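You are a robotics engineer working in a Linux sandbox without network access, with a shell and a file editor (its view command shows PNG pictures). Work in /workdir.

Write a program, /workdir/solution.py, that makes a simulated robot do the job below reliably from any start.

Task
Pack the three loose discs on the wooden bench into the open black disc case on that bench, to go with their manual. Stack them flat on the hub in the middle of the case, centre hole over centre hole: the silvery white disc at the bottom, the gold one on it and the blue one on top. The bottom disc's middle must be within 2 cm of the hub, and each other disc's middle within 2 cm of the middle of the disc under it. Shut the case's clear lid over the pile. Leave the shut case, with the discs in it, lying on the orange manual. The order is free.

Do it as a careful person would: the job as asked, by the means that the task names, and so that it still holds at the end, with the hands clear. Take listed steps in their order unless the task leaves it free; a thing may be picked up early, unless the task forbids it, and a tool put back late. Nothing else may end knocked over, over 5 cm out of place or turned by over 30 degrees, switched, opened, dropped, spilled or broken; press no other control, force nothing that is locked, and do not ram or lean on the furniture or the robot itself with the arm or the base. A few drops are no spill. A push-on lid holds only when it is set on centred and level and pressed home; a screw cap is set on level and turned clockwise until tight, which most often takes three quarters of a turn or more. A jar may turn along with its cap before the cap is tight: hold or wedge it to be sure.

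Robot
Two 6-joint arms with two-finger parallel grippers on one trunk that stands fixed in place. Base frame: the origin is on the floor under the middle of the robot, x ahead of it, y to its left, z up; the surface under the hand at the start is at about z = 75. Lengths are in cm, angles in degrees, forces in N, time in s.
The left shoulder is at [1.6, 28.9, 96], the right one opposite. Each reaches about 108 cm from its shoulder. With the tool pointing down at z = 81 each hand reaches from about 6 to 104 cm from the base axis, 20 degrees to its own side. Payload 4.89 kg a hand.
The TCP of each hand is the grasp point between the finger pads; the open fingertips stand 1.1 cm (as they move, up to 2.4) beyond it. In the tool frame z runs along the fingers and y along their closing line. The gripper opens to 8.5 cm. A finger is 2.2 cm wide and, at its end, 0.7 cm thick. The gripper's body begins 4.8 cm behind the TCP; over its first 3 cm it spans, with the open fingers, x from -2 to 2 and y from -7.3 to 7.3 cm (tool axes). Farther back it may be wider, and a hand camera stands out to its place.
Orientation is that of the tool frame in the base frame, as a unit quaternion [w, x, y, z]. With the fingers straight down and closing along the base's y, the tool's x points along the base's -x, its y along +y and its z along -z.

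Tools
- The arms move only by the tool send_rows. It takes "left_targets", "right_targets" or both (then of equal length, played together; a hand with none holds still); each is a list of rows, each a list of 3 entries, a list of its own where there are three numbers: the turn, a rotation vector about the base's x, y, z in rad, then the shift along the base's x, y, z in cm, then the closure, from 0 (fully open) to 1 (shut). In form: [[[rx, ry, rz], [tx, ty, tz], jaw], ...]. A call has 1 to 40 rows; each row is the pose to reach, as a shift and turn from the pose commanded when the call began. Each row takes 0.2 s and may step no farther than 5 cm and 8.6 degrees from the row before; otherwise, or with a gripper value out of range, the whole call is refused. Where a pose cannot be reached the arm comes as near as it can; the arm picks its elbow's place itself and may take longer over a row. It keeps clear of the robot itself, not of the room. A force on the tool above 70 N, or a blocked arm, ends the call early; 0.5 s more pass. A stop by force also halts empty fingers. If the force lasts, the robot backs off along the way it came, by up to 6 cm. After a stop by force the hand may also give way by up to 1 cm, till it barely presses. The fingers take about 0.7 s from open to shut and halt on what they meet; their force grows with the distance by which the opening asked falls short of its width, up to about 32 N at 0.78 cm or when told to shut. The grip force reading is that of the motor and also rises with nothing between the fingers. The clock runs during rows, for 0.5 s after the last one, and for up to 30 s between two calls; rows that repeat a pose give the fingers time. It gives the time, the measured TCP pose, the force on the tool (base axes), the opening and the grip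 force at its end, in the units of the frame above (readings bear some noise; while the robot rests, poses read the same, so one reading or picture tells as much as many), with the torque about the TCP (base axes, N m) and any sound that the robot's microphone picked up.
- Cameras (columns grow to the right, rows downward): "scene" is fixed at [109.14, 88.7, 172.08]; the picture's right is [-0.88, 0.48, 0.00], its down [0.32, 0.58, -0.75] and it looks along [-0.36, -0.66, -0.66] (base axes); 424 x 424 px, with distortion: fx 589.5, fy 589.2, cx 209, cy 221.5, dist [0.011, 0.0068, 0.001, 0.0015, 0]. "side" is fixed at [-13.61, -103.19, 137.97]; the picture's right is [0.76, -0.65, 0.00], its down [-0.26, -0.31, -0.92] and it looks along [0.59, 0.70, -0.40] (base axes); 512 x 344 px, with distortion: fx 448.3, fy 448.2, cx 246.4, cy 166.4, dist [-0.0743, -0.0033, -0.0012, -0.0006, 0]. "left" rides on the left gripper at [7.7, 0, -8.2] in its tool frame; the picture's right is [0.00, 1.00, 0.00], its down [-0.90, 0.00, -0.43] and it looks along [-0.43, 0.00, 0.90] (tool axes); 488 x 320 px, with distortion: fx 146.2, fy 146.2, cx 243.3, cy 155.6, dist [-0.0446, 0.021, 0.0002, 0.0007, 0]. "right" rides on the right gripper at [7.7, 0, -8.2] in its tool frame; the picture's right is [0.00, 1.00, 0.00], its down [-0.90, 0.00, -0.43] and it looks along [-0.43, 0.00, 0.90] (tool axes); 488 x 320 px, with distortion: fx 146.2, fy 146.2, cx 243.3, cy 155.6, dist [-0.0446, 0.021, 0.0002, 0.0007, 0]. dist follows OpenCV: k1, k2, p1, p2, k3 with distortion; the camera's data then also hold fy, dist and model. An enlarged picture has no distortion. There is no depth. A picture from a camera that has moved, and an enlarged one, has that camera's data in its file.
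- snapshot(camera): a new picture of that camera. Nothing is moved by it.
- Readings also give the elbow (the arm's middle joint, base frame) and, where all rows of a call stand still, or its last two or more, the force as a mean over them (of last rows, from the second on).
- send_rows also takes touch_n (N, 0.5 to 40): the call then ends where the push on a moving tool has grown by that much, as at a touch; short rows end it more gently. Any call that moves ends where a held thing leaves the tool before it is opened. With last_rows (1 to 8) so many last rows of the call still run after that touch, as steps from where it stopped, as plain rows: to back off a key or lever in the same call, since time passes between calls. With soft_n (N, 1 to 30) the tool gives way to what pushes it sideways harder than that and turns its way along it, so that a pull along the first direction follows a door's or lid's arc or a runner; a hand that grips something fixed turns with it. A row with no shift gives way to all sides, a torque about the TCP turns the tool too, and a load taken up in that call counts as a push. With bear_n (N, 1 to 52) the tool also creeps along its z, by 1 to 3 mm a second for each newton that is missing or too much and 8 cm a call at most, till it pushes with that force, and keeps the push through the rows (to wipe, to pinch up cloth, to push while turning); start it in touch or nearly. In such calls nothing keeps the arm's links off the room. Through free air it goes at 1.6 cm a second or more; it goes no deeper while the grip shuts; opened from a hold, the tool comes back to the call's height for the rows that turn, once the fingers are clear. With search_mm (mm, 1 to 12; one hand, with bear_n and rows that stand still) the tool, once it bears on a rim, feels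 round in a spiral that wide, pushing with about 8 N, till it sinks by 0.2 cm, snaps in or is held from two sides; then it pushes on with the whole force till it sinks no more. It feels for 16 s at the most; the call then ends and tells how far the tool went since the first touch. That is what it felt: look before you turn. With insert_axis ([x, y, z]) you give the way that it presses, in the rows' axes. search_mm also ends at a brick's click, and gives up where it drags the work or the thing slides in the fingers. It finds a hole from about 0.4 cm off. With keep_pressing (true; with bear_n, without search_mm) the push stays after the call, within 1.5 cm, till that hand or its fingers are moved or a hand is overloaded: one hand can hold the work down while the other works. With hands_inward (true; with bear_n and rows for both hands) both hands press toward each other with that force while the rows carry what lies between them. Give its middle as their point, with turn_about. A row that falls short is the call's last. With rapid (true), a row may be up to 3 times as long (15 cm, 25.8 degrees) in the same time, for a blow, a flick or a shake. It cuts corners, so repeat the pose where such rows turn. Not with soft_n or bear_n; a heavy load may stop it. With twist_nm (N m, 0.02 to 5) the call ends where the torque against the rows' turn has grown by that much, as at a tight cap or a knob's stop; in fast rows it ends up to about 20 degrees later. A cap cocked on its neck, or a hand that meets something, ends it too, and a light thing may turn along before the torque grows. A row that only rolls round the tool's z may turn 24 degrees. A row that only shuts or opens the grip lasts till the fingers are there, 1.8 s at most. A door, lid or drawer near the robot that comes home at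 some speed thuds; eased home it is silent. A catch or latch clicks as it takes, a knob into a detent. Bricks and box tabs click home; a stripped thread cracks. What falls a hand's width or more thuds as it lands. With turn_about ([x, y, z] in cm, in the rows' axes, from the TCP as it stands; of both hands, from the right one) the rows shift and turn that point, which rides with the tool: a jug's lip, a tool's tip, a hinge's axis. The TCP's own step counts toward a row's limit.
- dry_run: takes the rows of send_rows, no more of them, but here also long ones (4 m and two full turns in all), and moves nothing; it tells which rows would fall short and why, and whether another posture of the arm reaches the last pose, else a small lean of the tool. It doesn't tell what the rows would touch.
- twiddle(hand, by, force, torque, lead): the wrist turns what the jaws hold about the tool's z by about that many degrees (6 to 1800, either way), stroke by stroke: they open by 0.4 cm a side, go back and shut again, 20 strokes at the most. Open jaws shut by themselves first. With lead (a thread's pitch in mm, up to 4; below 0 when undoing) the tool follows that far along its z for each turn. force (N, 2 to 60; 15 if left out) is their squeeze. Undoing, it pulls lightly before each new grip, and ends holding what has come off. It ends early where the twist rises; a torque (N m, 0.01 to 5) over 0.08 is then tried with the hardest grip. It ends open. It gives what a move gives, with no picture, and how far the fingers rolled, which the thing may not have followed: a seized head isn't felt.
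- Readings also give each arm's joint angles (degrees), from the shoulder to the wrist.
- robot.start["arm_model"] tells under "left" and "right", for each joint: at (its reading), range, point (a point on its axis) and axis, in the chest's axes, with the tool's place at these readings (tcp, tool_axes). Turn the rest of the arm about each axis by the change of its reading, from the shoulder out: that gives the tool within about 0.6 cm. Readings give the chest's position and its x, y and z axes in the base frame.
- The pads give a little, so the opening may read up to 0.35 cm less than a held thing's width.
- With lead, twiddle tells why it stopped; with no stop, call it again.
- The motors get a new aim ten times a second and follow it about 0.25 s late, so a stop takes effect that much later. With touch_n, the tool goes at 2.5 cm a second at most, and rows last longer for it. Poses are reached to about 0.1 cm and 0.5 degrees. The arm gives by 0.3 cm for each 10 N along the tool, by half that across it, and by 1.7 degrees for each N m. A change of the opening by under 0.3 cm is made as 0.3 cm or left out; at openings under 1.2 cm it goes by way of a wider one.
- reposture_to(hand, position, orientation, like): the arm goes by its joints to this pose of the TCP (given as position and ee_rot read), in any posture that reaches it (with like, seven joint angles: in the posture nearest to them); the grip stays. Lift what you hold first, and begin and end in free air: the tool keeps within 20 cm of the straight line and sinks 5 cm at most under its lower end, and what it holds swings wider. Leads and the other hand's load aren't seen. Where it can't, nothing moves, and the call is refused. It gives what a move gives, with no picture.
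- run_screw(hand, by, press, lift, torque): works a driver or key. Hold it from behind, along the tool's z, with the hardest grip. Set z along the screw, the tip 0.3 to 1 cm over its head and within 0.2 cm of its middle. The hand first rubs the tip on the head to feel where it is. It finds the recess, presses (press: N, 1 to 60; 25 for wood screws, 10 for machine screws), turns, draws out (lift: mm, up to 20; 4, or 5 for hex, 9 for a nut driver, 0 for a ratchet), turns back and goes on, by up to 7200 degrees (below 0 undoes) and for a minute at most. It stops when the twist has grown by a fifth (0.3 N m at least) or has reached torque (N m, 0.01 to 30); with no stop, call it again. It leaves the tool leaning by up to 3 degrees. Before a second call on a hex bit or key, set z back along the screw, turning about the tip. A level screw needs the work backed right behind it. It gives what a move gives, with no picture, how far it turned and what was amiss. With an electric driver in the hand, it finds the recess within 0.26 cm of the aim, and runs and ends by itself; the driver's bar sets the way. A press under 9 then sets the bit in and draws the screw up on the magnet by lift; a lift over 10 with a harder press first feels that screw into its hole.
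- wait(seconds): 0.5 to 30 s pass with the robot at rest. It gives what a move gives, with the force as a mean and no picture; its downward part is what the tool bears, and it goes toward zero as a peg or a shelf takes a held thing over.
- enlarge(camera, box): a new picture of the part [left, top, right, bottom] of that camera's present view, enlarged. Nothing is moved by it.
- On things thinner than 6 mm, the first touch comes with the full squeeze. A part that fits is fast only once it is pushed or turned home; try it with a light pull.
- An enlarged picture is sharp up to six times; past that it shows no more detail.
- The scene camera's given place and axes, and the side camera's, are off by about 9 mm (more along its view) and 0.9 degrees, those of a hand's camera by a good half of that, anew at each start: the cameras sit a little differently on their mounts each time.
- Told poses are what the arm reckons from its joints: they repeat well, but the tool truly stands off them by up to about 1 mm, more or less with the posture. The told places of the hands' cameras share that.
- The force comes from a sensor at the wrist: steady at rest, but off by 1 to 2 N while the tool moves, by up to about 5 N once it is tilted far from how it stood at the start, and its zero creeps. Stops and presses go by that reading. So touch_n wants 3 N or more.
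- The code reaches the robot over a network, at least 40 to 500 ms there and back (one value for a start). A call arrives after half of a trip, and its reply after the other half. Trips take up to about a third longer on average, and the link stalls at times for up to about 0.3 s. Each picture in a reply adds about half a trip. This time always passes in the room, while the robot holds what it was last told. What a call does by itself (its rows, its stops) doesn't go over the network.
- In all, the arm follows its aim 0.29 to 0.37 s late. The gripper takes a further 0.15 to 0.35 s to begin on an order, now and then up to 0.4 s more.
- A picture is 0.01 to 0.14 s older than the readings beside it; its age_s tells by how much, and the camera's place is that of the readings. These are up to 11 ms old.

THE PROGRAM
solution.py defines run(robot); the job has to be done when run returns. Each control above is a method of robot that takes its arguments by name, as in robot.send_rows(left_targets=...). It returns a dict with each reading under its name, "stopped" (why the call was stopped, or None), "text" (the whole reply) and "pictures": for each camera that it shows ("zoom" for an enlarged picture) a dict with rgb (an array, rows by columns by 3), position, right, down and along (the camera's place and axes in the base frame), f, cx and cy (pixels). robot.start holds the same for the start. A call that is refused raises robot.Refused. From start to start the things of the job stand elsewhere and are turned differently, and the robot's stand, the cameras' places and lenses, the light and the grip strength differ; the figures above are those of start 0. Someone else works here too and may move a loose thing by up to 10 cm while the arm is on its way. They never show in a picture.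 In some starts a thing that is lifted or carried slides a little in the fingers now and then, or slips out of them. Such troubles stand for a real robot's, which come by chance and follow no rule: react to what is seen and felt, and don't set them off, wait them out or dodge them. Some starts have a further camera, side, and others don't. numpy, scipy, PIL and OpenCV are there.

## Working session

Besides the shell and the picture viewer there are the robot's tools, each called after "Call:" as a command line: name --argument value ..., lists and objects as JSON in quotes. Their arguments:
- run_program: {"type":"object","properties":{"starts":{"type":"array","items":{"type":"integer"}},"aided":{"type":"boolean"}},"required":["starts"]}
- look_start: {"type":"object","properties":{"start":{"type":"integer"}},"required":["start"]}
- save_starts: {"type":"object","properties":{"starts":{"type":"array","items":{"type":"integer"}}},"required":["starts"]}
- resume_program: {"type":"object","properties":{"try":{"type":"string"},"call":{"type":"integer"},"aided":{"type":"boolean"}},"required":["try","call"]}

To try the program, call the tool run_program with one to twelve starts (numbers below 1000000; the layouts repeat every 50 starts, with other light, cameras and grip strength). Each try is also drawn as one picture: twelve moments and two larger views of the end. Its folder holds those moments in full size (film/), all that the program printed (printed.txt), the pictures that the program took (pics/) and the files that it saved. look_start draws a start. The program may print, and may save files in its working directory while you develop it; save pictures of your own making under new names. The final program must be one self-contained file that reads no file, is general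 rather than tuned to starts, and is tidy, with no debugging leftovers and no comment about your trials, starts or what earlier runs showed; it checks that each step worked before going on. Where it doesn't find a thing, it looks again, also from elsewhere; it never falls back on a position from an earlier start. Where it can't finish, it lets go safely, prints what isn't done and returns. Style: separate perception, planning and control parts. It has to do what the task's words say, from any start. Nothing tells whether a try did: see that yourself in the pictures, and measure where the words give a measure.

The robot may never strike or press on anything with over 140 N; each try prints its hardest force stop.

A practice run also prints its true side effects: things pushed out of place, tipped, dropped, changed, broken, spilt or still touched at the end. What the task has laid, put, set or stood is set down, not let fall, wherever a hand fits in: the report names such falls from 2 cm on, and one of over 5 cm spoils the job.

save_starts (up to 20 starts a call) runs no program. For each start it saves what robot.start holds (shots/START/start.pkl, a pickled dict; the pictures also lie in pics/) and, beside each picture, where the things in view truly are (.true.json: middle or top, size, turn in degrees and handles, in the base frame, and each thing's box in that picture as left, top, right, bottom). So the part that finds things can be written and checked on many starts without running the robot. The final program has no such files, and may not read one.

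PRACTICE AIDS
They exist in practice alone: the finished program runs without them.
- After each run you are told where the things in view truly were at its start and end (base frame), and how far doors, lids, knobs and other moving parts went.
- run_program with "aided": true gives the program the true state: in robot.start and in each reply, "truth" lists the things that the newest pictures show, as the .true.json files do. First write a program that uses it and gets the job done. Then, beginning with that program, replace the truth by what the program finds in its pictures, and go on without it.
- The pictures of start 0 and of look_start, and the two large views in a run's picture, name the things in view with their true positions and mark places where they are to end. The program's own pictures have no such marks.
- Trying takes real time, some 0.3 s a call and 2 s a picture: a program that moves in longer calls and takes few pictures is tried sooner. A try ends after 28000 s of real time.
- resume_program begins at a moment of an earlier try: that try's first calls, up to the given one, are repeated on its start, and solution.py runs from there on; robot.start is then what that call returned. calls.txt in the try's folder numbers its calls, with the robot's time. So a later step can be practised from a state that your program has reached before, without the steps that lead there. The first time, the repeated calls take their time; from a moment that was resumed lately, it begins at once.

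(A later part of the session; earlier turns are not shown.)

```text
start 3: the program ran to its end; ended at 39 s after 33 calls; force stops 0; side effects: none; picture: runs/011_start3/film.png
truly, at the start (base frame, cm): blank silver disc middle [71.5, 6.9, 75.1], turned 85.0 degrees; silver disc case top [65.9, -22.3, 75.4], turned 92.0 degrees; blank gold disc middle [65.6, 21.9, 75.1], turned -58.0 degrees; library disc middle [62.3, 44.2, 75.1], turned 157.0 degrees; silver disc case lid middle [65.5, -30.0, 82.6], turned to 100.0 degrees (shut 0.0, open 120.0); silver disc case middle [65.9, -22.8, 75.4], turned 87.0 degrees; manual middle [60.7, -45.0, 75.8], turned -90.0 degrees; tape volume knob middle [83.5, 18.3, 77.9], turned to 135.0 degrees (shut 0.0, open 270.0); tape stop key middle [86.3, 19.3, 80.2], slid to -0.0 (shut 0.0, open 0.4); tape play key middle [86.3, 23.5, 80.2], slid to -0.0 (shut 0.0, open 0.4); tape rewind key middle [86.3, 27.7, 80.2], slid to -0.0 (shut 0.0, open 0.4)
truly, at the end (base frame, cm): blank silver disc middle [71.5, 6.9, 75.1], turned 85.0 degrees; silver disc case top [65.9, -22.3, 75.4], turned 92.0 degrees; blank gold disc middle [65.6, 21.9, 75.1], turned -58.0 degrees; library disc middle [62.3, 44.2, 75.1], turned 157.0 degrees; silver disc case lid middle [65.5, -30.0, 82.6], turned to 100.0 degrees (shut 0.0, open 120.0); silver disc case middle [65.9, -22.8, 75.4], turned 87.0 degrees; manual middle [60.7, -45.0, 75.8], turned -90.0 degrees; rechargeable battery middle [86.0, -32.5, 75.7], turned -85.0 degrees; battery charger middle [89.8, -41.0, 76.4], turned -90.0 degrees; trinket dish middle [90.0, -52.0, 76.2], turned -90.0 degrees; rear contact spring middle [91.6, -38.5, 77.3], slid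 to -0.0 (shut 0.0, open 0.4); rechargeable battery middle [90.0, -32.5, 75.7], turned -97.0 degrees; metronome arm middle [99.0, -52.5, 88.5], turned to 0.0 degrees (shut 0.0, open 35.0); top c piano key middle [89.2, -22.3, 78.0], turned to -0.0 degrees (shut 0.0, open 4.0); high b piano key middle [88.8, -20.2, 78.0], turned to -0.0 degrees (shut 0.0, open 4.0); high a piano key middle [88.2, -17.9, 78.0], turned to -0.0 degrees (shut 0.0, open 4.0)
truly, parts that move: silver disc case lid turns from 0 (shut) to 120 (open) degrees: 100 at the start, 100 to 100 on the way, 100 at the end; tape volume knob turns from 0 (shut) to 270 (open) degrees: 135 at the start, 135 to 135 on the way, 135 at the end; tape stop key slides from 0 (shut) to 4 (open) mm: -0 at the start, -0 to -0 on the way, -0 at the end; tape play key slides from 0 (shut) to 4 (open) mm: -0 at the start, -0 to -0 on the way, -0 at the end; tape rewind key slides from 0 (shut) to 4 (open) mm: -0 at the start, -0 to -0 on the way, -0 at the end; main fader slides from 0 (shut) to 60 (open) mm: 0 at the start, 0 to 0 on the way, 0 at the end; tape fader slides from 0 (shut) to 60 (open) mm: 0 at the start, 0 to 0 on the way, 0 at the end; tape player lid turns from 0 (shut) to 90 (open) degrees: -0 at the start, -0 to -0 on the way, -0 at the end
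-0.1] M [0.01, -0.03, 0.0] w 8.5 g 0.0 J [3.3, 18.8, 0.0, 81.5, 100.3, 89.9, 3.3] STOP None []
go 0.9s right t 4.1 p [67.38, -24.98, 105.01] q [-0.001, 0.0, 1.0, -0.001] F [-0.1, -0.6, 0.3] M [0.07, -0.03, 0.01] w 8.5 g 0.0 J [3.4, 18.9, 0.0, 81.3, 100.1, 90.1, 3.4] STOP None []
go 1.0s right t 6.1 p [56.4, -39.95, 104.97] q [0.0, 0.0, 1.0, 0.0] F [0.4, -0.4, 0.1] M [0.05, 0.05, 0.0] w 8.5 g 0.1 J [-13.1, 0.7, 0.0, 103.0, 103.7, 90.0, -13.0] STOP None []
go 2.2s left t 9.0 p [66.37, 18.93, 98.0] q [-0.001, 0.608, 0.794, -0.001] F [0.5, 0.3, 0.4] M [-0.04, 0.08, 0.0] w 8.5 g 0.1 J [8.9, 22.5, 0.0, 86.9, 109.4, 89.9, -66.0] STOP None []
go 1.3s left t 12.2 p [68.65, 21.92, 94.0] q [0.001, 0.0, 1.0, 0.002] F [-0.2, -0.2, -0.1] M [0.02, -0.04, 0.01] w 8.5 g 0.1 J [6.1, 26.0, 0.0, 88.1, 114.2, 90.2, 6.1] STOP None []
go 1.7s left t 15.3 p [66.35, 24.88, 97.97] q [0.002, -0.608, 0.794, 0.0] F [0.2, -0.2, 0.2] M [0.02, 0.0, -0.01] w 8.5 g 0.0 J [3.6, 20.0, 0.0, 90.6, 110.7, 90.1, 78.5] STOP None []
go 1.7s left t 18.4 p [53.4, 45.0, 105.07] q [-0.001, 0.001, 1.0, 0.001] F [0.3, -0.4, 0.0] M [0.06, 0.03, 0.0] w 8.5 g 0.0 J [-20.0, -3.4, 0.0, 106.9, 103.4, 90.1, -20.1] STOP None []
go 2.2s right t 21.7 p [72.26, 4.0, 98.01] q [0.0, 0.61, 0.793, -0.003] F [0.2, -1.1, -0.3] M [0.14, 0.01, 0.01] w 8.5 g 0.1 J [25.2, 46.1, 0.0, 48.6, 94.4, 90.1, 100.3] STOP None []
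go 2.1s right t 24.7 p [74.53, 6.82, 94.04] q [0.002, 0.001, 1.0, 0.002] F [-0.2, -0.8, 0.1] M [0.11, -0.04, 0.0] w 8.5 g 0.0 J [26.3, 52.9, 0.0, 42.1, 95.3, 89.9, 26.3] STOP None []
go 2.1s right t 27.8 p [72.28, 9.91, 97.98] q [-0.001, -0.611, 0.791, -0.004] F [-0.2, -0.5, -0.1] M [0.08, -0.03, 0.01] w 8.5 g 0.0 J [29.0, 53.0, 0.0, 36.1, 89.1, 90.5, -46.3] STOP None []
go 1.7s right t 30.8 p [68.91, -22.89, 94.98] q [0.001, 0.002, 1.0, 0.005] F [0.3, -0.6, -0.2] M [0.1, 0.04, 0.01] w 8.5 g 0.0 J [4.9, 25.3, 0.0, 87.7, 113.1, 89.4, 5.1] STOP None []
go 2.7s right t 34.3 p [65.73, -25.76, 95.03] q [-0.001, 0.725, 0.688, -0.001] F [0.1, -0.7, -0.5] M [0.09, 0.01, 0.02] w 8.5 g 0.1 J [2.7, 20.6, 0.0, 94.3, 114.7, 89.9, 95.7] STOP None []
go 1.3s right t 36.6 p [67.96, -24.98, 94.94] q [-0.002, 0.394, 0.919, -0.003] F [0.0, -0.9, 0.6] M [0.12, -0.02, -0.01] w 8.5 g 0.1 J [3.4, 23.7, 0.0, 89.9, 113.2, 90.2, 49.8] STOP None []
go 1.3s right t 38.9 p [63.71, -45.05, 95.05] q [-0.001, 0.001, 1.0, 0.003] F [0.1, -0.7, -0.1] M [0.09, 0.01, 0.0] w 8.5 g 0.0 J [-16.5, 15.4, 0.0, 101.4, 116.6, 89.8, -16.4] STOP None []

start 4: the program ran to its end; ended at 54 s after 33 calls; force stops 0; side effects: none; picture: runs/011_start4/film.png
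truly, at the start (base frame, cm): blank silver disc middle [73.6, 7.4, 75.1], turned 69.0 degrees; silver disc case top [70.7, -10.6, 75.4], turned 52.0 degrees; blank gold disc middle [71.1, 21.8, 75.1], turned -95.0 degrees; library disc middle [74.1, 37.9, 75.1], turned 171.0 degrees; silver disc case lid middle [65.5, -16.2, 82.6], turned to 100.0 degrees (shut 0.0, open 120.0); silver disc case middle [70.4, -10.9, 75.4], turned 47.0 degrees; manual middle [60.7, -45.0, 75.8], turned -90.0 degrees; rechargeable battery middle [86.0, -32.5, 75.7], turned -85.0 degrees; tape volume knob middle [83.5, 18.3, 77.9], turned to 135.0 degrees (shut 0.0, open 270.0); tape stop key middle [86.3, 19.3, 80.2], slid to -0.0 (shut 0.0, open 0.4); tape play key middle [86.3, 23.5, 80.2], slid to -0.0 (shut 0.0, open 0.4); top c piano key middle [89.2, -22.3, 78.0], turned to -0.0 degrees (shut 0.0, open 4.0)
truly, at the end (base frame, cm): blank silver disc middle [73.6, 7.4, 75.1], turned 69.0 degrees; silver disc case top [70.7, -10.6, 75.4], turned 52.0 degrees; blank gold disc middle [71.1, 21.8, 75.1], turned -95.0 degrees; library disc middle [74.1, 37.9, 75.1], turned 171.0 degrees; silver disc case lid middle [65.5, -16.2, 82.6], turned to 100.0 degrees (shut 0.0, open 120.0); silver disc case middle [70.4, -10.9, 75.4], turned 47.0 degrees; manual middle [60.7, -45.0, 75.8], turned -90.0 degrees; rechargeable battery middle [86.0, -32.5, 75.7], turned -85.0 degrees; battery charger middle [89.7, -41.0, 76.4], turned -90.0 degrees; trinket dish middle [90.0, -52.0, 76.2], turned -90.0 degrees; rechargeable battery middle [90.0, -32.5, 75.7], turned -97.0 degrees; metronome arm middle [99.0, -52.5, 88.5], turned to 0.0 degrees (shut 0.0, open 35.0); top c piano key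 middle [89.2, -22.3, 78.0], turned to -0.0 degrees (shut 0.0, open 4.0); high b piano key middle [88.8, -20.2, 78.0], turned to -0.0 degrees (shut 0.0, open 4.0); high a piano key middle [88.2, -17.9, 78.0], turned to -0.0 degrees (shut 0.0, open 4.0); high a sharp piano key middle [91.6, -19.0, 78.6], turned to -0.0 degrees (shut 0.0, open 4.0)
truly, parts that move: silver disc case lid turns from 0 (shut) to 120 (open) degrees: 100 at the start, 100 to 100 on the way, 100 at the end; tape volume knob turns from 0 (shut) to 270 (open) degrees: 135 at the start, 135 to 135 on the way, 135 at the end; tape stop key slides from 0 (shut) to 4 (open) mm: -0 at the start, -0 to -0 on the way, -0 at the end; tape play key slides from 0 (shut) to 4 (open) mm: -0 at the start, -0 to -0 on the way, -0 at the end; top c piano key turns from 0 (shut) to 4 (open) degrees: -0 at the start, -0 to -0 on the way, -0 at the end; tape rewind key slides from 0 (shut) to 4 (open) mm: -0 at the start, -0 to -0 on the way, -0 at the end; main fader slides from 0 (shut) to 60 (open) mm: 0 at the start, 0 to 0 on the way, 0 at the end; tape fader slides from 0 (shut) to 60 (open) mm: 0 at the start, 0 to 0 on the way, 0 at the end
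 0.02] w 8.53 g 0.1 J [3.3, 18.9, 0.0, 81.5, 100.3, 89.9, 3.2] STOP None []
go 1.3s right t 5.3 p [67.37, -24.89, 105.01] q [-0.001, 0.0, 1.0, 0.0] F [-0.5, 0.1, -0.3] M [-0.03, -0.06, 0.0] w 8.53 g 0.1 J [3.4, 18.9, 0.0, 81.4, 100.2, 90.0, 3.4] STOP None []
go 1.5s right t 8.1 p [56.41, -40.12, 104.95] q [0.001, 0.0, 1.0, 0.0] F [-0.5, 0.3, -0.5] M [-0.03, -0.06, 0.02] w 8.53 g 0.1 J [-13.3, 0.7, 0.0, 103.1, 103.8, 89.9, -13.2] STOP None []
go 1.9s left t 11.3 p [71.92, 18.95, 98.07] q [-0.001, 0.609, 0.793, -0.001] F [1.1, 0.9, -1.0] M [-0.13, 0.16, 0.02] w 8.53 g 0.1 J [8.2, 29.4, 0.0, 76.5, 105.8, 90.0, -66.8] STOP None []
go 1.9s left t 15.0 p [74.06, 21.77, 93.93] q [-0.003, 0.0, 1.0, 0.001] F [0.0, 0.5, -0.4] M [-0.08, 0.02, 0.01] w 8.53 g 0.1 J [5.7, 32.8, 0.0, 77.3, 109.9, 90.1, 5.7] STOP None []
go 2.4s left t 19.4 p [71.87, 24.73, 98.02] q [0.0, -0.609, 0.793, 0.001] F [1.6, 0.0, -0.8] M [0.01, 0.2, -0.01] w 8.53 g 0.1 J [3.4, 27.1, 0.0, 80.1, 107.1, 90.2, 78.4] STOP None []
go 2.5s left t 23.2 p [53.36, 44.96, 104.95] q [0.0, 0.001, 1.0, -0.001] F [1.4, -0.2, -0.7] M [0.04, 0.17, 0.01] w 8.53 g 0.1 J [-20.0, -3.5, 0.0, 107.1, 103.6, 89.9, -20.1] STOP None []
go 2.9s right t 27.0 p [74.35, 4.47, 98.04] q [-0.001, 0.608, 0.794, 0.0] F [-0.1, -0.6, -0.2] M [0.09, -0.01, 0.03] w 8.53 g 0.0 J [24.8, 49.7, 0.0, 42.1, 91.7, 89.9, 99.7] STOP None []
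go 2.1s right t 30.8 p [76.59, 7.43, 93.95] q [0.001, 0.001, 1.0, 0.0] F [-0.8, -0.7, -0.4] M [0.11, -0.1, 0.01] w 8.53 g 0.1 J [26.1, 57.7, 0.0, 33.1, 90.9, 90.0, 26.2] STOP None []
go 2.1s right t 35.1 p [74.43, 10.26, 98.02] q [-0.001, -0.609, 0.793, -0.001] F [-0.2, -0.3, -0.3] M [0.05, -0.03, -0.01] w 8.53 g 0.0 J [28.4, 58.1, 0.0, 26.3, 84.4, 90.1, -46.6] STOP None []
go 3.0s right t 38.9 p [73.33, -10.88, 95.03] q [0.0, 0.002, 1.0, 0.0] F [-0.4, 0.2, 0.0] M [-0.04, -0.05, 0.03] w 8.53 g 0.0 J [14.4, 36.6, 0.0, 69.6, 106.1, 90.0, 14.6] STOP None []
go 2.0s right t 44.6 p [68.41, -13.09, 95.01] q [0.0, 0.916, 0.401, 0.001] F [-0.6, 0.3, -0.4] M [-0.05, -0.08, 0.0] w 8.53 g 0.0 J [13.6, 29.3, 0.0, 81.5, 110.8, 90.1, 146.4] STOP None []
go 1.6s right t 48.7 p [71.65, -13.65, 95.0] q [0.0, 0.548, 0.836, 0.0] F [-0.9, 0.0, -0.3] M [-0.02, -0.13, 0.0] w 8.53 g 0.0 J [12.6, 32.9, 0.0, 75.7, 108.6, 90.0, 79.0] STOP None []
go 1.7s right t 52.8 p [63.64, -44.99, 94.96] q [-0.001, 0.001, 1.0, 0.0] F [-0.1, 0.1, -0.1] M [-0.01, 0.0, 0.01] w 8.53 g 0.2 J [-16.4, 15.3, 0.0, 101.7, 117.0, 90.0, -16.3] STOP None []

start 5: the program ran to its end; ended at 45 s after 33 calls; force stops 0; side effects: none; picture: runs/011_start5/film.png
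truly, at the start (base frame, cm): blank silver disc middle [68.0, 6.8, 75.1], turned -109.0 degrees; silver disc case top [73.6, -17.0, 75.4], turned 104.0 degrees; blank gold disc middle [80.1, 22.6, 75.1], turned 81.0 degrees; library disc middle [72.2, 39.5, 75.1], turned -107.0 degrees; silver disc case lid middle [74.8, -24.6, 82.6], turned to 100.0 degrees (shut 0.0, open 120.0); silver disc case middle [73.7, -17.5, 75.4], turned 99.0 degrees; manual middle [65.7, -45.0, 75.8], turned -90.0 degrees
truly, at the end (base frame, cm): blank silver disc middle [68.0, 6.8, 75.1], turned -109.0 degrees; silver disc case top [73.6, -17.0, 75.4], turned 104.0 degrees; blank gold disc middle [80.1, 22.6, 75.1], turned 81.0 degrees; library disc middle [72.2, 39.5, 75.1], turned -107.0 degrees; silver disc case lid middle [74.8, -24.6, 82.6], turned to 100.0 degrees (shut 0.0, open 120.0); silver disc case middle [73.7, -17.5, 75.4], turned 99.0 degrees; manual middle [65.7, -45.0, 75.8], turned -90.0 degrees; rechargeable battery middle [91.0, -32.5, 75.7], turned -85.0 degrees; battery charger middle [94.7, -41.0, 76.4], turned -90.0 degrees; trinket dish middle [95.0, -52.0, 76.2], turned -90.0 degrees; rechargeable battery middle [95.0, -32.5, 75.7], turned -97.0 degrees; metronome arm middle [104.0, -52.5, 88.5], turned to 0.0 degrees (shut 0.0, open 35.0); top c piano key middle [94.2, -22.3, 78.0], turned to -0.0 degrees (shut 0.0, open 4.0); high b piano key middle [93.8, -20.2, 78.0], turned to -0.0 degrees (shut 0.0, open 4.0); high a piano key middle [93.2, -17.9, 78.0], turned to -0.0 degrees (shut 0.0, open 4.0); high a sharp piano key middle [96.6, -19.0, 78.6], turned to -0.0 degrees (shut 0.0, open 4.0)
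truly, parts that move: silver disc case lid turns from 0 (shut) to 120 (open) degrees: 100 at the start, 100 to 100 on the way, 100 at the end; tape play key slides from 0 (shut) to 4 (open) mm: -0 at the start, -0 to -0 on the way, -0 at the end; tape rewind key slides from 0 (shut) to 4 (open) mm: -0 at the start, -0 to -0 on the way, -0 at the end; tape stop key slides from 0 (shut) to 4 (open) mm: -0 at the start, -0 to -0 on the way, -0 at the end; tape volume knob turns from 0 (shut) to 270 (open) degrees: 135 at the start, 135 to 135 on the way, 135 at the end; main fader slides from 0 (shut) to 60 (open) mm: 0 at the start, 0 to 0 on the way, 0 at the end; tape fader slides from 0 (shut) to 60 (open) mm: 0 at the start, 0 to 0 on the way, 0 at the end; tape player lid turns from 0 (shut) to 90 (open) degrees: -0 at the start, -0 to -0 on the way, -0 at the end
1, 0.02] w 8.51 g 0.1 J [3.0, 25.6, 0.0, 71.9, 97.4, 90.0, 3.0] STOP None []
go 1.4s right t 4.8 p [72.43, -24.94, 104.99] q [0.001, 0.0, 1.0, -0.002] F [-0.1, 0.0, -0.5] M [0.0, 0.0, 0.01] w 8.51 g 0.0 J [3.2, 25.6, 0.0, 72.0, 97.7, 90.2, 3.2] STOP None []
go 1.2s right t 7.2 p [61.38, -40.1, 105.06] q [-0.001, 0.0, 1.0, 0.002] F [0.5, 0.2, 0.0] M [-0.02, 0.09, 0.0] w 8.51 g 0.0 J [-12.1, 7.6, 0.0, 95.4, 102.8, 89.8, -12.1] STOP None []
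go 1.7s left t 10.2 p [80.87, 19.74, 97.97] q [0.001, 0.609, 0.793, -0.001] F [-0.2, 0.2, 0.1] M [-0.05, -0.03, 0.01] w 8.51 g 0.1 J [6.6, 41.4, 0.0, 56.9, 98.4, 89.8, -68.4] STOP None []
go 2.1s left t 13.6 p [83.1, 22.53, 94.05] q [-0.001, -0.001, 1.0, -0.001] F [-0.1, 0.0, 0.0] M [-0.01, -0.02, 0.03] w 8.51 g 0.0 J [4.4, 44.9, 0.0, 56.6, 101.4, 89.9, 4.5] STOP None []
go 1.7s left t 17.2 p [80.87, 25.48, 97.99] q [0.001, -0.607, 0.794, 0.001] F [0.0, 0.1, -0.2] M [0.01, 0.0, -0.01] w 8.51 g 0.2 J [2.4, 39.3, 0.0, 60.6, 99.9, 90.1, 77.1] STOP None []
go 1.8s left t 20.8 p [58.36, 45.07, 104.95] q [-0.003, -0.003, 1.0, 0.002] F [0.5, 0.0, -0.1] M [0.01, 0.03, 0.01] w 8.51 g 0.1 J [-18.0, 3.7, 0.0, 99.9, 103.3, 90.3, -17.7] STOP None []
go 3.0s right t 24.3 p [68.75, 3.87, 98.01] q [-0.001, 0.61, 0.793, -0.004] F [0.2, -0.4, 0.1] M [0.07, 0.03, -0.01] w 8.51 g 0.0 J [26.3, 41.2, 0.0, 57.1, 97.8, 90.2, 101.4] STOP None []
go 2.2s right t 27.6 p [70.97, 6.87, 94.04] q [0.0, -0.003, 1.0, 0.002] F [0.1, 0.2, 0.1] M [-0.03, 0.02, 0.0] w 8.51 g 0.1 J [27.4, 47.7, 0.0, 51.6, 99.4, 89.8, 27.0] STOP None []
go 1.7s right t 31.2 p [68.81, 9.66, 97.97] q [0.001, -0.607, 0.795, 0.002] F [0.2, -0.2, -0.3] M [0.02, 0.02, -0.01] w 8.51 g 0.1 J [29.9, 47.0, 0.0, 47.1, 94.2, 89.8, -44.8] STOP None []
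go 2.4s right t 34.6 p [76.66, -17.54, 95.01] q [-0.004, -0.002, 1.0, -0.001] F [-0.2, 0.2, 0.2] M [-0.01, -0.02, -0.01] w 8.51 g 0.1 J [8.8, 37.7, 0.0, 67.6, 104.8, 90.0, 8.6] STOP None []
go 2.2s right t 38.4 p [74.21, -20.45, 95.02] q [0.001, 0.65, 0.76, -0.001] F [0.5, 0.0, -0.1] M [0.01, 0.08, 0.01] w 8.51 g 0.1 J [6.8, 32.9, 0.0, 75.6, 108.5, 90.1, 87.9] STOP None []
go 1.4s right t 41.2 p [75.95, -19.44, 95.03] q [0.001, 0.345, 0.939, -0.001] F [-0.3, 0.4, 0.2] M [-0.05, -0.03, 0.0] w 8.51 g 0.1 J [7.4, 35.6, 0.0, 71.2, 106.9, 90.2, 47.9] STOP None []
go 1.4s right t 44.3 p [68.67, -45.05, 94.97] q [-0.002, 0.003, 1.0, 0.001] F [0.3, 0.2, 0.4] M [-0.04, 0.06, 0.0] w 8.51 g 0.1 J [-15.1, 21.7, 0.0, 92.8, 114.4, 90.0, -14.9] STOP None []

start 6: the program ran to its end; ended at 42 s after 33 calls; force stops 0; side effects: none; picture: runs/011_start6/film.png
truly, at the start (base frame, cm): blank silver disc middle [63.1, 3.3, 75.1], turned 156.0 degrees; silver disc case top [66.7, -21.5, 75.4], turned -57.0 degrees; blank gold disc middle [69.6, 22.3, 75.1], turned 98.0 degrees; library disc middle [65.8, 43.2, 75.1], turned -162.0 degrees; silver disc case lid middle [63.1, -14.7, 82.6], turned to 100.0 degrees (shut 0.0, open 120.0); silver disc case middle [66.5, -21.0, 75.4], turned -62.0 degrees; manual middle [60.7, -45.0, 75.8], turned -90.0 degrees; tape stop key middle [86.3, 19.3, 80.2], slid to -0.0 (shut 0.0, open 0.4); tape play key middle [86.3, 23.5, 80.2], slid to -0.0 (shut 0.0, open 0.4); low d piano key middle [88.2, 6.1, 78.0], turned to -0.0 degrees (shut 0.0, open 4.0); low c piano key middle [88.8, 8.4, 78.0], turned to -0.0 degrees (shut 0.0, open 4.0)
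truly, at the end (base frame, cm): blank silver disc middle [63.1, 3.3, 75.1], turned 156.0 degrees; silver disc case top [66.7, -21.5, 75.4], turned -57.0 degrees; blank gold disc middle [69.6, 22.3, 75.1], turned 98.0 degrees; library disc middle [65.8, 43.2, 75.1], turned -162.0 degrees; silver disc case lid middle [63.1, -14.7, 82.6], turned to 100.0 degrees (shut 0.0, open 120.0); silver disc case middle [66.5, -21.0, 75.4], turned -62.0 degrees; manual middle [60.7, -45.0, 75.8], turned -90.0 degrees; rechargeable battery middle [86.0, -32.5, 75.7], turned -85.0 degrees; battery charger middle [89.7, -41.0, 76.4], turned -90.0 degrees; trinket dish middle [90.0, -52.0, 76.2], turned -90.0 degrees; rechargeable battery middle [90.0, -32.5, 75.7], turned -97.0 degrees; metronome arm middle [99.0, -52.5, 88.5], turned to 0.0 degrees (shut 0.0, open 35.0); top c piano key middle [89.2, -22.3, 78.0], turned to -0.0 degrees (shut 0.0, open 4.0); high b piano key middle [88.8, -20.2, 78.0], turned to -0.0 degrees (shut 0.0, open 4.0); high a piano key middle [88.2, -17.9, 78.0], turned to -0.0 degrees (shut 0.0, open 4.0); high a sharp piano key middle [91.6, -19.0, 78.6], turned to -0.0 degrees (shut 0.0, open 4.0)
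truly, parts that move: silver disc case lid turns from 0 (shut) to 120 (open) degrees: 100 at the start, 100 to 100 on the way, 100 at the end; tape stop key slides from 0 (shut) to 4 (open) mm: -0 at the start, -0 to -0 on the way, -0 at the end; tape play key slides from 0 (shut) to 4 (open) mm: -0 at the start, -0 to -0 on the way, -0 at the end; low d piano key turns from 0 (shut) to 4 (open) degrees: -0 at the start, -0 to -0 on the way, -0 at the end; low c piano key turns from 0 (shut) to 4 (open) degrees: -0 at the start, -0 to -0 on the way, -0 at the end; tape rewind key slides from 0 (shut) to 4 (open) mm: -0 at the start, -0 to -0 on the way, -0 at the end; main fader slides from 0 (shut) to 60 (open) mm: 0 at the start, 0 to 0 on the way, 0 at the end; tape fader slides from 0 (shut) to 60 (open) mm: 0 at the start, 0 to 0 on the way, 0 at the end
 g 0.1 J [3.3, 18.8, 0.0, 81.5, 100.3, 89.9, 3.2] STOP None []
go 1.3s right t 4.1 p [67.41, -25.0, 104.98] q [-0.001, -0.001, 1.0, 0.0] F [-0.5, -0.3, 0.4] M [0.04, -0.08, -0.01] w 8.52 g 0.0 J [3.3, 18.9, 0.0, 81.5, 100.3, 90.0, 3.2] STOP None []
go 1.7s right t 6.2 p [56.42, -40.01, 105.07] q [0.0, -0.001, 1.0, 0.001] F [0.4, 0.0, 0.0] M [-0.01, 0.06, 0.01] w 8.52 g 0.1 J [-13.2, 0.7, 0.0, 102.9, 103.6, 89.9, -13.3] STOP None []
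go 1.7s left t 9.2 p [70.33, 19.43, 98.01] q [0.0, 0.609, 0.793, -0.001] F [-0.3, 0.1, 0.4] M [-0.03, -0.04, 0.02] w 8.52 g 0.1 J [8.0, 27.3, 0.0, 79.9, 107.0, 90.0, -67.0] STOP None []
go 2.2s left t 12.4 p [72.63, 22.25, 93.97] q [-0.002, -0.002, 1.0, 0.0] F [-0.3, -0.1, 0.5] M [-0.01, -0.02, 0.02] w 8.52 g 0.1 J [5.4, 30.8, 0.0, 80.6, 111.2, 90.0, 5.6] STOP None []
go 1.6s left t 15.7 p [70.38, 25.25, 98.04] q [-0.001, -0.607, 0.795, 0.001] F [0.3, -0.2, -0.3] M [0.04, 0.06, -0.01] w 8.52 g 0.1 J [3.0, 25.0, 0.0, 83.2, 108.1, 90.1, 77.7] STOP None []
go 1.6s left t 18.9 p [53.38, 44.98, 104.96] q [0.003, 0.001, 1.0, -0.003] F [0.3, -0.3, 0.0] M [0.05, 0.05, 0.01] w 8.52 g 0.1 J [-20.2, -3.6, 0.0, 107.3, 103.8, 89.6, -20.4] STOP None []
go 1.5s right t 22.1 p [63.88, 0.37, 97.98] q [0.0, 0.61, 0.792, 0.001] F [0.1, -0.6, -0.3] M [0.08, -0.01, -0.01] w 8.52 g 0.1 J [25.4, 32.0, 0.0, 72.6, 104.6, 90.0, 100.6] STOP None []
go 1.5s right t 25.3 p [66.13, 3.28, 94.0] q [-0.003, 0.0, 1.0, -0.001] F [-0.7, -0.4, 0.2] M [0.06, -0.09, 0.01] w 8.52 g 0.1 J [26.7, 38.6, 0.0, 67.6, 106.0, 90.0, 26.7] STOP None []
go 2.1s right t 28.6 p [63.87, 6.23, 98.04] q [0.003, -0.611, 0.792, 0.002] F [-0.3, -0.6, -0.2] M [0.09, -0.04, -0.01] w 8.52 g 0.1 J [29.5, 37.0, 0.0, 64.4, 101.7, 89.7, -45.9] STOP None []
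go 1.3s right t 31.8 p [69.47, -21.01, 95.01] q [0.001, 0.0, 1.0, 0.002] F [-0.3, 0.1, 0.0] M [-0.01, -0.06, 0.0] w 8.52 g 0.1 J [6.7, 26.7, 0.0, 85.4, 112.3, 89.8, 6.7] STOP None []
go 1.8s right t 36.1 p [65.1, -18.33, 94.96] q [0.0, 0.857, -0.516, 0.0] F [0.3, -0.2, -0.5] M [0.04, 0.04, -0.01] w 8.52 g 0.1 J [9.7, 22.8, 0.0, 91.3, 114.1, 90.0, -108.2] STOP None []
go 1.2s right t 39.0 p [68.07, -18.48, 95.07] q [-0.002, -0.492, 0.871, -0.002] F [-0.4, 0.2, 0.0] M [-0.04, -0.09, 0.0] w 8.52 g 0.1 J [9.2, 26.2, 0.0, 86.0, 112.1, 90.3, -49.7] STOP None []
go 1.7s right t 41.9 p [63.69, -44.96, 94.96] q [0.002, 0.001, 1.0, 0.0] F [-0.2, 0.3, -0.1] M [-0.03, -0.04, 0.0] w 8.52 g 0.0 J [-16.4, 15.3, 0.0, 101.8, 117.3, 90.0, -16.3] STOP None []

start 7: the program ran to its end; ended at 39 s after 33 calls; force stops 0; side effects: none; picture: runs/011_start7/film.png
truly, at the start (base frame, cm): blank silver disc middle [75.8, 3.9, 75.1], turned -90.0 degrees; silver disc case top [66.8, -21.4, 75.4], turned 143.0 degrees; blank gold disc middle [72.9, 24.8, 75.1], turned -87.0 degrees; library disc middle [68.3, 43.6, 75.1], turned 15.0 degrees; silver disc case lid middle [72.5, -26.5, 82.6], turned to 100.0 degrees (shut 0.0, open 120.0); silver disc case middle [67.2, -21.7, 75.4], turned 138.0 degrees; manual middle [60.7, -45.0, 75.8], turned -90.0 degrees; tape volume knob middle [83.5, 18.3, 77.9], turned to 135.0 degrees (shut 0.0, open 270.0); tape stop key middle [86.3, 19.3, 80.2], slid to -0.0 (shut 0.0, open 0.4); tape play key middle [86.3, 23.5, 80.2], slid to -0.0 (shut 0.0, open 0.4); low d piano key middle [88.2, 6.1, 78.0], turned to -0.0 degrees (shut 0.0, open 4.0); low c piano key middle [88.8, 8.4, 78.0], turned to -0.0 degrees (shut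 0.0, open 4.0); tape rewind key middle [86.3, 27.7, 80.2], slid to -0.0 (shut 0.0, open 0.4); low e piano key middle [88.8, 3.7, 78.0], turned to -0.0 degrees (shut 0.0, open 4.0); low f piano key middle [88.8, 1.8, 78.0], turned to -0.0 degrees (shut 0.0, open 4.0); low g piano key middle [88.2, -0.5, 78.0], turned to -0.0 degrees (shut 0.0, open 4.0)
truly, at the end (base frame, cm): blank silver disc middle [75.8, 3.9, 75.1], turned -90.0 degrees; silver disc case top [66.8, -21.4, 75.4], turned 143.0 degrees; blank gold disc middle [72.9, 24.8, 75.1], turned -87.0 degrees; library disc middle [68.3, 43.6, 75.1], turned 15.0 degrees; silver disc case lid middle [72.5, -26.5, 82.6], turned to 100.0 degrees (shut 0.0, open 120.0); silver disc case middle [67.2, -21.7, 75.4], turned 138.0 degrees; manual middle [60.7, -45.0, 75.8], turned -90.0 degrees; front contact spring middle [88.9, -38.5, 77.3], slid to -0.0 (shut 0.0, open 0.4); rechargeable battery middle [86.0, -32.5, 75.7], turned -85.0 degrees; battery charger middle [89.7, -41.0, 76.4], turned -90.0 degrees; trinket dish middle [90.0, -52.0, 76.2], turned -90.0 degrees; rear contact spring middle [91.6, -38.5, 77.3], slid to -0.0 (shut 0.0, open 0.4); rechargeable battery middle [90.0, -32.5, 75.7], turned -97.0 degrees; metronome arm middle [99.0, -52.5, 88.5], turned to 0.0 degrees (shut 0.0, open 35.0); top c piano key middle [89.2, -22.3, 78.0], turned to -0.0 degrees (shut 0.0, open 4.0); high b piano key middle [88.8, -20.2, 78.0], turned to -0.0 degrees (shut 0.0, open 4.0)
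truly, parts that move: silver disc case lid turns from 0 (shut) to 120 (open) degrees: 100 at the start, 100 to 100 on the way, 100 at the end; tape volume knob turns from 0 (shut) to 270 (open) degrees: 135 at the start, 135 to 135 on the way, 135 at the end; tape stop key slides from 0 (shut) to 4 (open) mm: -0 at the start, -0 to -0 on the way, -0 at the end; tape play key slides from 0 (shut) to 4 (open) mm: -0 at the start, -0 to -0 on the way, -0 at the end; low d piano key turns from 0 (shut) to 4 (open) degrees: -0 at the start, -0 to -0 on the way, -0 at the end; low c piano key turns from 0 (shut) to 4 (open) degrees: -0 at the start, -0 to -0 on the way, -0 at the end; tape rewind key slides from 0 (shut) to 4 (open) mm: -0 at the start, -0 to -0 on the way, -0 at the end; low e piano key turns from 0 (shut) to 4 (open) degrees: -0 at the start, -0 to -0 on the way, -0 at the end
 -0.01] w 8.53 g 0.1 J [3.3, 18.8, 0.0, 81.5, 100.3, 89.9, 3.2] STOP None []
go 1.2s right t 4.4 p [67.39, -24.93, 104.96] q [0.0, 0.0, 1.0, -0.001] F [-0.3, -0.2, 0.0] M [0.04, -0.05, -0.01] w 8.53 g 0.0 J [3.4, 18.9, 0.0, 81.5, 100.4, 90.1, 3.4] STOP None []
go 1.1s right t 6.5 p [56.39, -40.02, 105.05] q [0.001, 0.0, 1.0, -0.001] F [0.1, 0.6, 0.6] M [-0.09, -0.01, -0.01] w 8.53 g 0.0 J [-13.1, 0.7, 0.0, 103.0, 103.8, 90.1, -13.1] STOP None []
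go 1.8s left t 9.5 p [73.7, 21.97, 97.96] q [0.002, 0.608, 0.794, -0.002] F [-0.1, 0.4, 0.3] M [-0.06, -0.01, -0.01] w 8.53 g 0.2 J [5.4, 30.4, 0.0, 75.2, 105.6, 89.7, -69.4] STOP None []
go 1.6s left t 12.6 p [75.89, 24.82, 94.01] q [-0.005, 0.003, 1.0, 0.001] F [0.3, 0.0, 0.5] M [0.0, 0.04, 0.0] w 8.53 g 0.1 J [3.1, 34.2, 0.0, 74.9, 108.5, 90.0, 2.8] STOP None []
go 2.1s left t 15.8 p [73.65, 27.69, 98.03] q [0.002, -0.61, 0.793, -0.001] F [0.4, -0.2, -0.3] M [0.04, 0.07, -0.01] w 8.53 g 0.0 J [0.8, 28.4, 0.0, 78.3, 106.9, 90.1, 75.9] STOP None []
go 2.1s left t 19.0 p [53.42, 44.94, 104.96] q [0.002, 0.001, 1.0, 0.0] F [0.2, 0.0, 0.1] M [-0.01, 0.01, -0.02] w 8.53 g 0.0 J [-19.9, -3.5, 0.0, 107.2, 103.9, 90.0, -20.0] STOP None []
go 2.2s right t 22.4 p [76.59, 1.0, 97.98] q [0.001, 0.609, 0.793, -0.002] F [-0.9, 0.1, 0.5] M [-0.04, -0.14, -0.01] w 8.53 g 0.0 J [22.1, 49.8, 0.0, 42.0, 91.7, 90.2, 97.1] STOP None []
go 1.8s right t 25.5 p [78.73, 3.9, 94.02] q [-0.001, 0.001, 1.0, 0.0] F [-0.1, -0.6, 0.1] M [0.08, -0.03, -0.02] w 8.53 g 0.0 J [23.3, 57.4, 0.0, 33.6, 90.9, 89.9, 23.4] STOP None []
go 1.5s right t 28.8 p [76.63, 6.77, 98.03] q [0.0, -0.611, 0.792, 0.0] F [0.2, -0.4, 0.1] M [0.07, 0.0, -0.01] w 8.53 g 0.0 J [25.6, 57.2, 0.0, 28.2, 85.4, 90.0, -49.7] STOP None []
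go 2.3s right t 31.9 p [70.22, -21.73, 94.94] q [-0.002, 0.002, 1.0, 0.002] F [0.2, 0.7, -0.2] M [-0.1, 0.02, 0.0] w 8.53 g 0.0 J [6.0, 27.5, 0.0, 84.2, 111.6, 89.8, 6.2] STOP None []
go 1.6s right t 34.4 p [69.47, -23.65, 95.05] q [0.003, 0.358, 0.934, 0.001] F [0.2, 0.1, 0.1] M [-0.02, 0.02, -0.03] w 8.53 g 0.0 J [4.5, 25.7, 0.0, 87.0, 113.0, 90.1, 46.4] STOP None []
go 1.3s right t 36.2 p [69.95, -22.8, 94.96] q [-0.002, 0.181, 0.983, -0.002] F [-0.5, 0.0, 0.1] M [0.0, -0.07, -0.02] w 8.53 g 0.0 J [5.2, 26.9, 0.0, 85.0, 111.6, 90.2, 26.1] STOP None []
go 1.6s right t 38.7 p [63.69, -45.02, 95.02] q [-0.001, 0.0, 1.0, 0.001] F [-0.2, 1.1, 0.3] M [-0.15, -0.04, -0.02] w 8.53 g 0.1 J [-16.4, 15.4, 0.0, 101.5, 116.7, 90.0, -16.4] STOP None []

start 8: the program ran to its end; ended at 54 s after 33 calls; force stops 0; side effects: none; picture: runs/011_start8/film.png
truly, at the start (base frame, cm): blank silver disc middle [59.6, 5.4, 75.1], turned 83.0 degrees; silver disc case top [60.5, -19.9, 75.4], turned 148.0 degrees; blank gold disc middle [69.5, 27.9, 75.1], turned 74.0 degrees; library disc middle [67.1, 44.5, 75.1], turned -169.0 degrees; silver disc case lid middle [66.7, -24.5, 82.6], turned to 100.0 degrees (shut 0.0, open 120.0); silver disc case middle [60.9, -20.2, 75.4], turned 143.0 degrees; manual middle [55.7, -40.0, 75.8], turned -90.0 degrees; tape volume knob middle [78.5, 23.3, 77.9], turned to 135.0 degrees (shut 0.0, open 270.0); tape stop key middle [81.3, 24.3, 80.2], slid to -0.0 (shut 0.0, open 0.4); tape play key middle [81.3, 28.5, 80.2], slid to -0.0 (shut 0.0, open 0.4); low d piano key middle [83.2, 11.1, 78.0], turned to -0.0 degrees (shut 0.0, open 4.0); low c piano key middle [83.8, 13.4, 78.0], turned to -0.0 degrees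 (shut 0.0, open 4.0); tape rewind key middle [81.3, 32.7, 80.2], slid to -0.0 (shut 0.0, open 0.4); low e piano key middle [83.8, 8.7, 78.0], turned to -0.0 degrees (shut 0.0, open 4.0); low f piano key middle [83.8, 6.8, 78.0], turned to -0.0 degrees (shut 0.0, open 4.0); low g piano key middle [83.2, 4.5, 78.0], turned to -0.0 degrees (shut 0.0, open 4.0)
truly, at the end (base frame, cm): blank silver disc middle [59.6, 5.4, 75.1], turned 83.0 degrees; silver disc case top [60.5, -19.9, 75.4], turned 148.0 degrees; blank gold disc middle [69.5, 27.9, 75.1], turned 74.0 degrees; library disc middle [67.1, 44.5, 75.1], turned -169.0 degrees; silver disc case lid middle [66.7, -24.5, 82.6], turned to 100.0 degrees (shut 0.0, open 120.0); silver disc case middle [60.9, -20.2, 75.4], turned 143.0 degrees; manual middle [55.7, -40.0, 75.8], turned -90.0 degrees; front contact spring middle [83.9, -33.5, 77.3], slid to -0.0 (shut 0.0, open 0.4); rechargeable battery middle [81.0, -27.5, 75.7], turned -85.0 degrees; battery charger middle [84.7, -36.0, 76.4], turned -90.0 degrees; trinket dish middle [85.0, -47.0, 76.2], turned -90.0 degrees; rear contact spring middle [86.6, -33.5, 77.3], slid to -0.0 (shut 0.0, open 0.4); rechargeable battery middle [85.0, -27.5, 75.7], turned -97.0 degrees; metronome arm middle [94.0, -47.5, 88.5], turned to 0.0 degrees (shut 0.0, open 35.0); top c piano key middle [84.2, -17.3, 78.0], turned to -0.0 degrees (shut 0.0, open 4.0); high b piano key middle [83.8, -15.2, 78.0], turned to -0.0 degrees (shut 0.0, open 4.0)
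truly, parts that move: silver disc case lid turns from 0 (shut) to 120 (open) degrees: 100 at the start, 100 to 100 on the way, 100 at the end; tape volume knob turns from 0 (shut) to 270 (open) degrees: 135 at the start, 135 to 135 on the way, 135 at the end; tape stop key slides from 0 (shut) to 4 (open) mm: -0 at the start, -0 to -0 on the way, -0 at the end; tape play key slides from 0 (shut) to 4 (open) mm: -0 at the start, -0 to -0 on the way, -0 at the end; low d piano key turns from 0 (shut) to 4 (open) degrees: -0 at the start, -0 to -0 on the way, -0 at the end; low c piano key turns from 0 (shut) to 4 (open) degrees: -0 at the start, -0 to -0 on the way, -0 at the end; tape rewind key slides from 0 (shut) to 4 (open) mm: -0 at the start, -0 to -0 on the way, -0 at the end; low e piano key turns from 0 (shut) to 4 (open) degrees: -0 at the start, -0 to -0 on the way, -0 at the end
1, 0.01] w 8.53 g 0.0 J [3.6, 12.3, 0.0, 90.0, 102.3, 89.9, 3.5] STOP None []
go 1.8s right t 5.6 p [62.36, -24.97, 105.01] q [0.0, 0.0, 1.0, 0.001] F [0.1, -0.4, 0.6] M [0.05, 0.01, 0.02] w 8.53 g 0.0 J [3.6, 12.2, 0.0, 90.0, 102.3, 89.9, 3.6] STOP None []
go 1.6s right t 8.6 p [51.39, -40.0, 105.0] q [0.002, 0.0, 1.0, 0.001] F [0.7, -0.2, 0.6] M [0.02, 0.11, 0.01] w 8.53 g 0.1 J [-14.7, -6.5, 0.0, 109.8, 103.5, 89.8, -14.7] STOP None []
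go 2.1s left t 11.9 p [70.36, 24.97, 97.97] q [-0.004, 0.606, 0.795, 0.001] F [-0.9, 0.4, 0.5] M [-0.07, -0.14, 0.01] w 8.53 g 0.2 J [3.3, 25.2, 0.0, 83.0, 107.9, 90.3, -71.3] STOP None []
go 2.6s left t 15.9 p [72.5, 27.88, 94.03] q [0.001, 0.002, 1.0, 0.003] F [-0.4, 0.0, -0.1] M [0.0, -0.04, 0.0] w 8.53 g 0.0 J [0.7, 28.8, 0.0, 83.8, 112.6, 90.3, 0.5] STOP None []
go 2.1s left t 20.6 p [70.23, 30.9, 98.01] q [0.0, -0.608, 0.794, 0.001] F [0.2, 0.3, 0.0] M [-0.05, 0.03, -0.01] w 8.53 g 0.1 J [-2.0, 23.3, 0.0, 85.8, 109.0, 90.2, 72.9] STOP None []
go 2.1s left t 24.6 p [48.41, 44.91, 104.99] q [0.001, -0.003, 1.0, 0.0] F [0.3, -0.4, 0.0] M [0.06, 0.05, 0.0] w 8.53 g 0.0 J [-22.3, -10.8, 0.0, 113.4, 102.7, 90.0, -22.0] STOP None []
go 2.6s right t 28.3 p [60.43, 2.52, 97.97] q [0.0, 0.608, 0.794, -0.001] F [-0.8, -0.3, 0.5] M [0.04, -0.12, 0.0] w 8.53 g 0.1 J [28.3, 30.1, 0.0, 75.5, 105.5, 90.1, 103.2] STOP None []
go 2.4s right t 32.3 p [62.53, 5.37, 94.0] q [-0.002, -0.001, 1.0, -0.003] F [-0.1, -0.4, 0.2] M [0.06, -0.02, 0.02] w 8.53 g 0.1 J [29.5, 36.6, 0.0, 71.0, 107.2, 90.2, 29.5] STOP None []
go 1.7s right t 37.2 p [60.45, 8.31, 98.07] q [-0.003, -0.606, 0.795, 0.001] F [0.5, -0.3, -0.1] M [0.02, 0.06, 0.0] w 8.53 g 0.0 J [32.3, 35.6, 0.0, 66.6, 101.8, 89.9, -42.3] STOP None []
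go 1.7s right t 41.3 p [63.87, -20.26, 94.99] q [0.003, -0.002, 1.0, 0.003] F [-0.6, 0.1, 0.4] M [-0.02, -0.05, 0.01] w 8.53 g 0.1 J [8.0, 20.3, 0.0, 95.0, 115.6, 89.7, 7.8] STOP None []
go 1.4s right t 45.0 p [63.28, -22.02, 94.96] q [-0.003, 0.319, 0.948, -0.001] F [0.3, 0.4, 0.0] M [-0.06, 0.05, 0.02] w 8.53 g 0.1 J [6.4, 19.2, 0.0, 96.4, 115.2, 89.9, 43.7] STOP None []
go 1.1s right t 48.3 p [63.78, -21.12, 94.96] q [0.003, 0.159, 0.987, 0.0] F [0.3, -0.5, 0.7] M [0.07, 0.04, 0.0] w 8.53 g 0.0 J [7.3, 19.9, 0.0, 95.6, 115.8, 90.0, 25.6] STOP None []
go 1.5s right t 52.1 p [58.69, -39.96, 95.04] q [-0.001, 0.002, 1.0, -0.001] F [-0.1, 0.6, 0.2] M [-0.09, -0.01, 0.0] w 8.53 g 0.1 J [-12.4, 8.9, 0.0, 109.6, 118.4, 90.2, -12.2] STOP None []

start 9: the program ran to its end; ended at 47 s after 33 calls; force stops 0; side effects: none; picture: runs/011_start9/film.png
truly, at the start (base frame, cm): blank silver disc middle [73.1, -1.8, 75.1], turned 93.0 degrees; silver disc case top [70.9, -24.2, 75.4], turned 112.0 degrees; blank gold disc middle [69.4, 17.2, 75.1], turned -3.0 degrees; library disc middle [75.4, 34.9, 75.1], turned 133.0 degrees; silver disc case lid middle [73.2, -31.6, 82.6], turned to 100.0 degrees (shut 0.0, open 120.0); silver disc case middle [71.1, -24.7, 75.4], turned 107.0 degrees; manual middle [65.7, -50.0, 75.8], turned -90.0 degrees; rechargeable battery middle [91.0, -37.5, 75.7], turned -85.0 degrees
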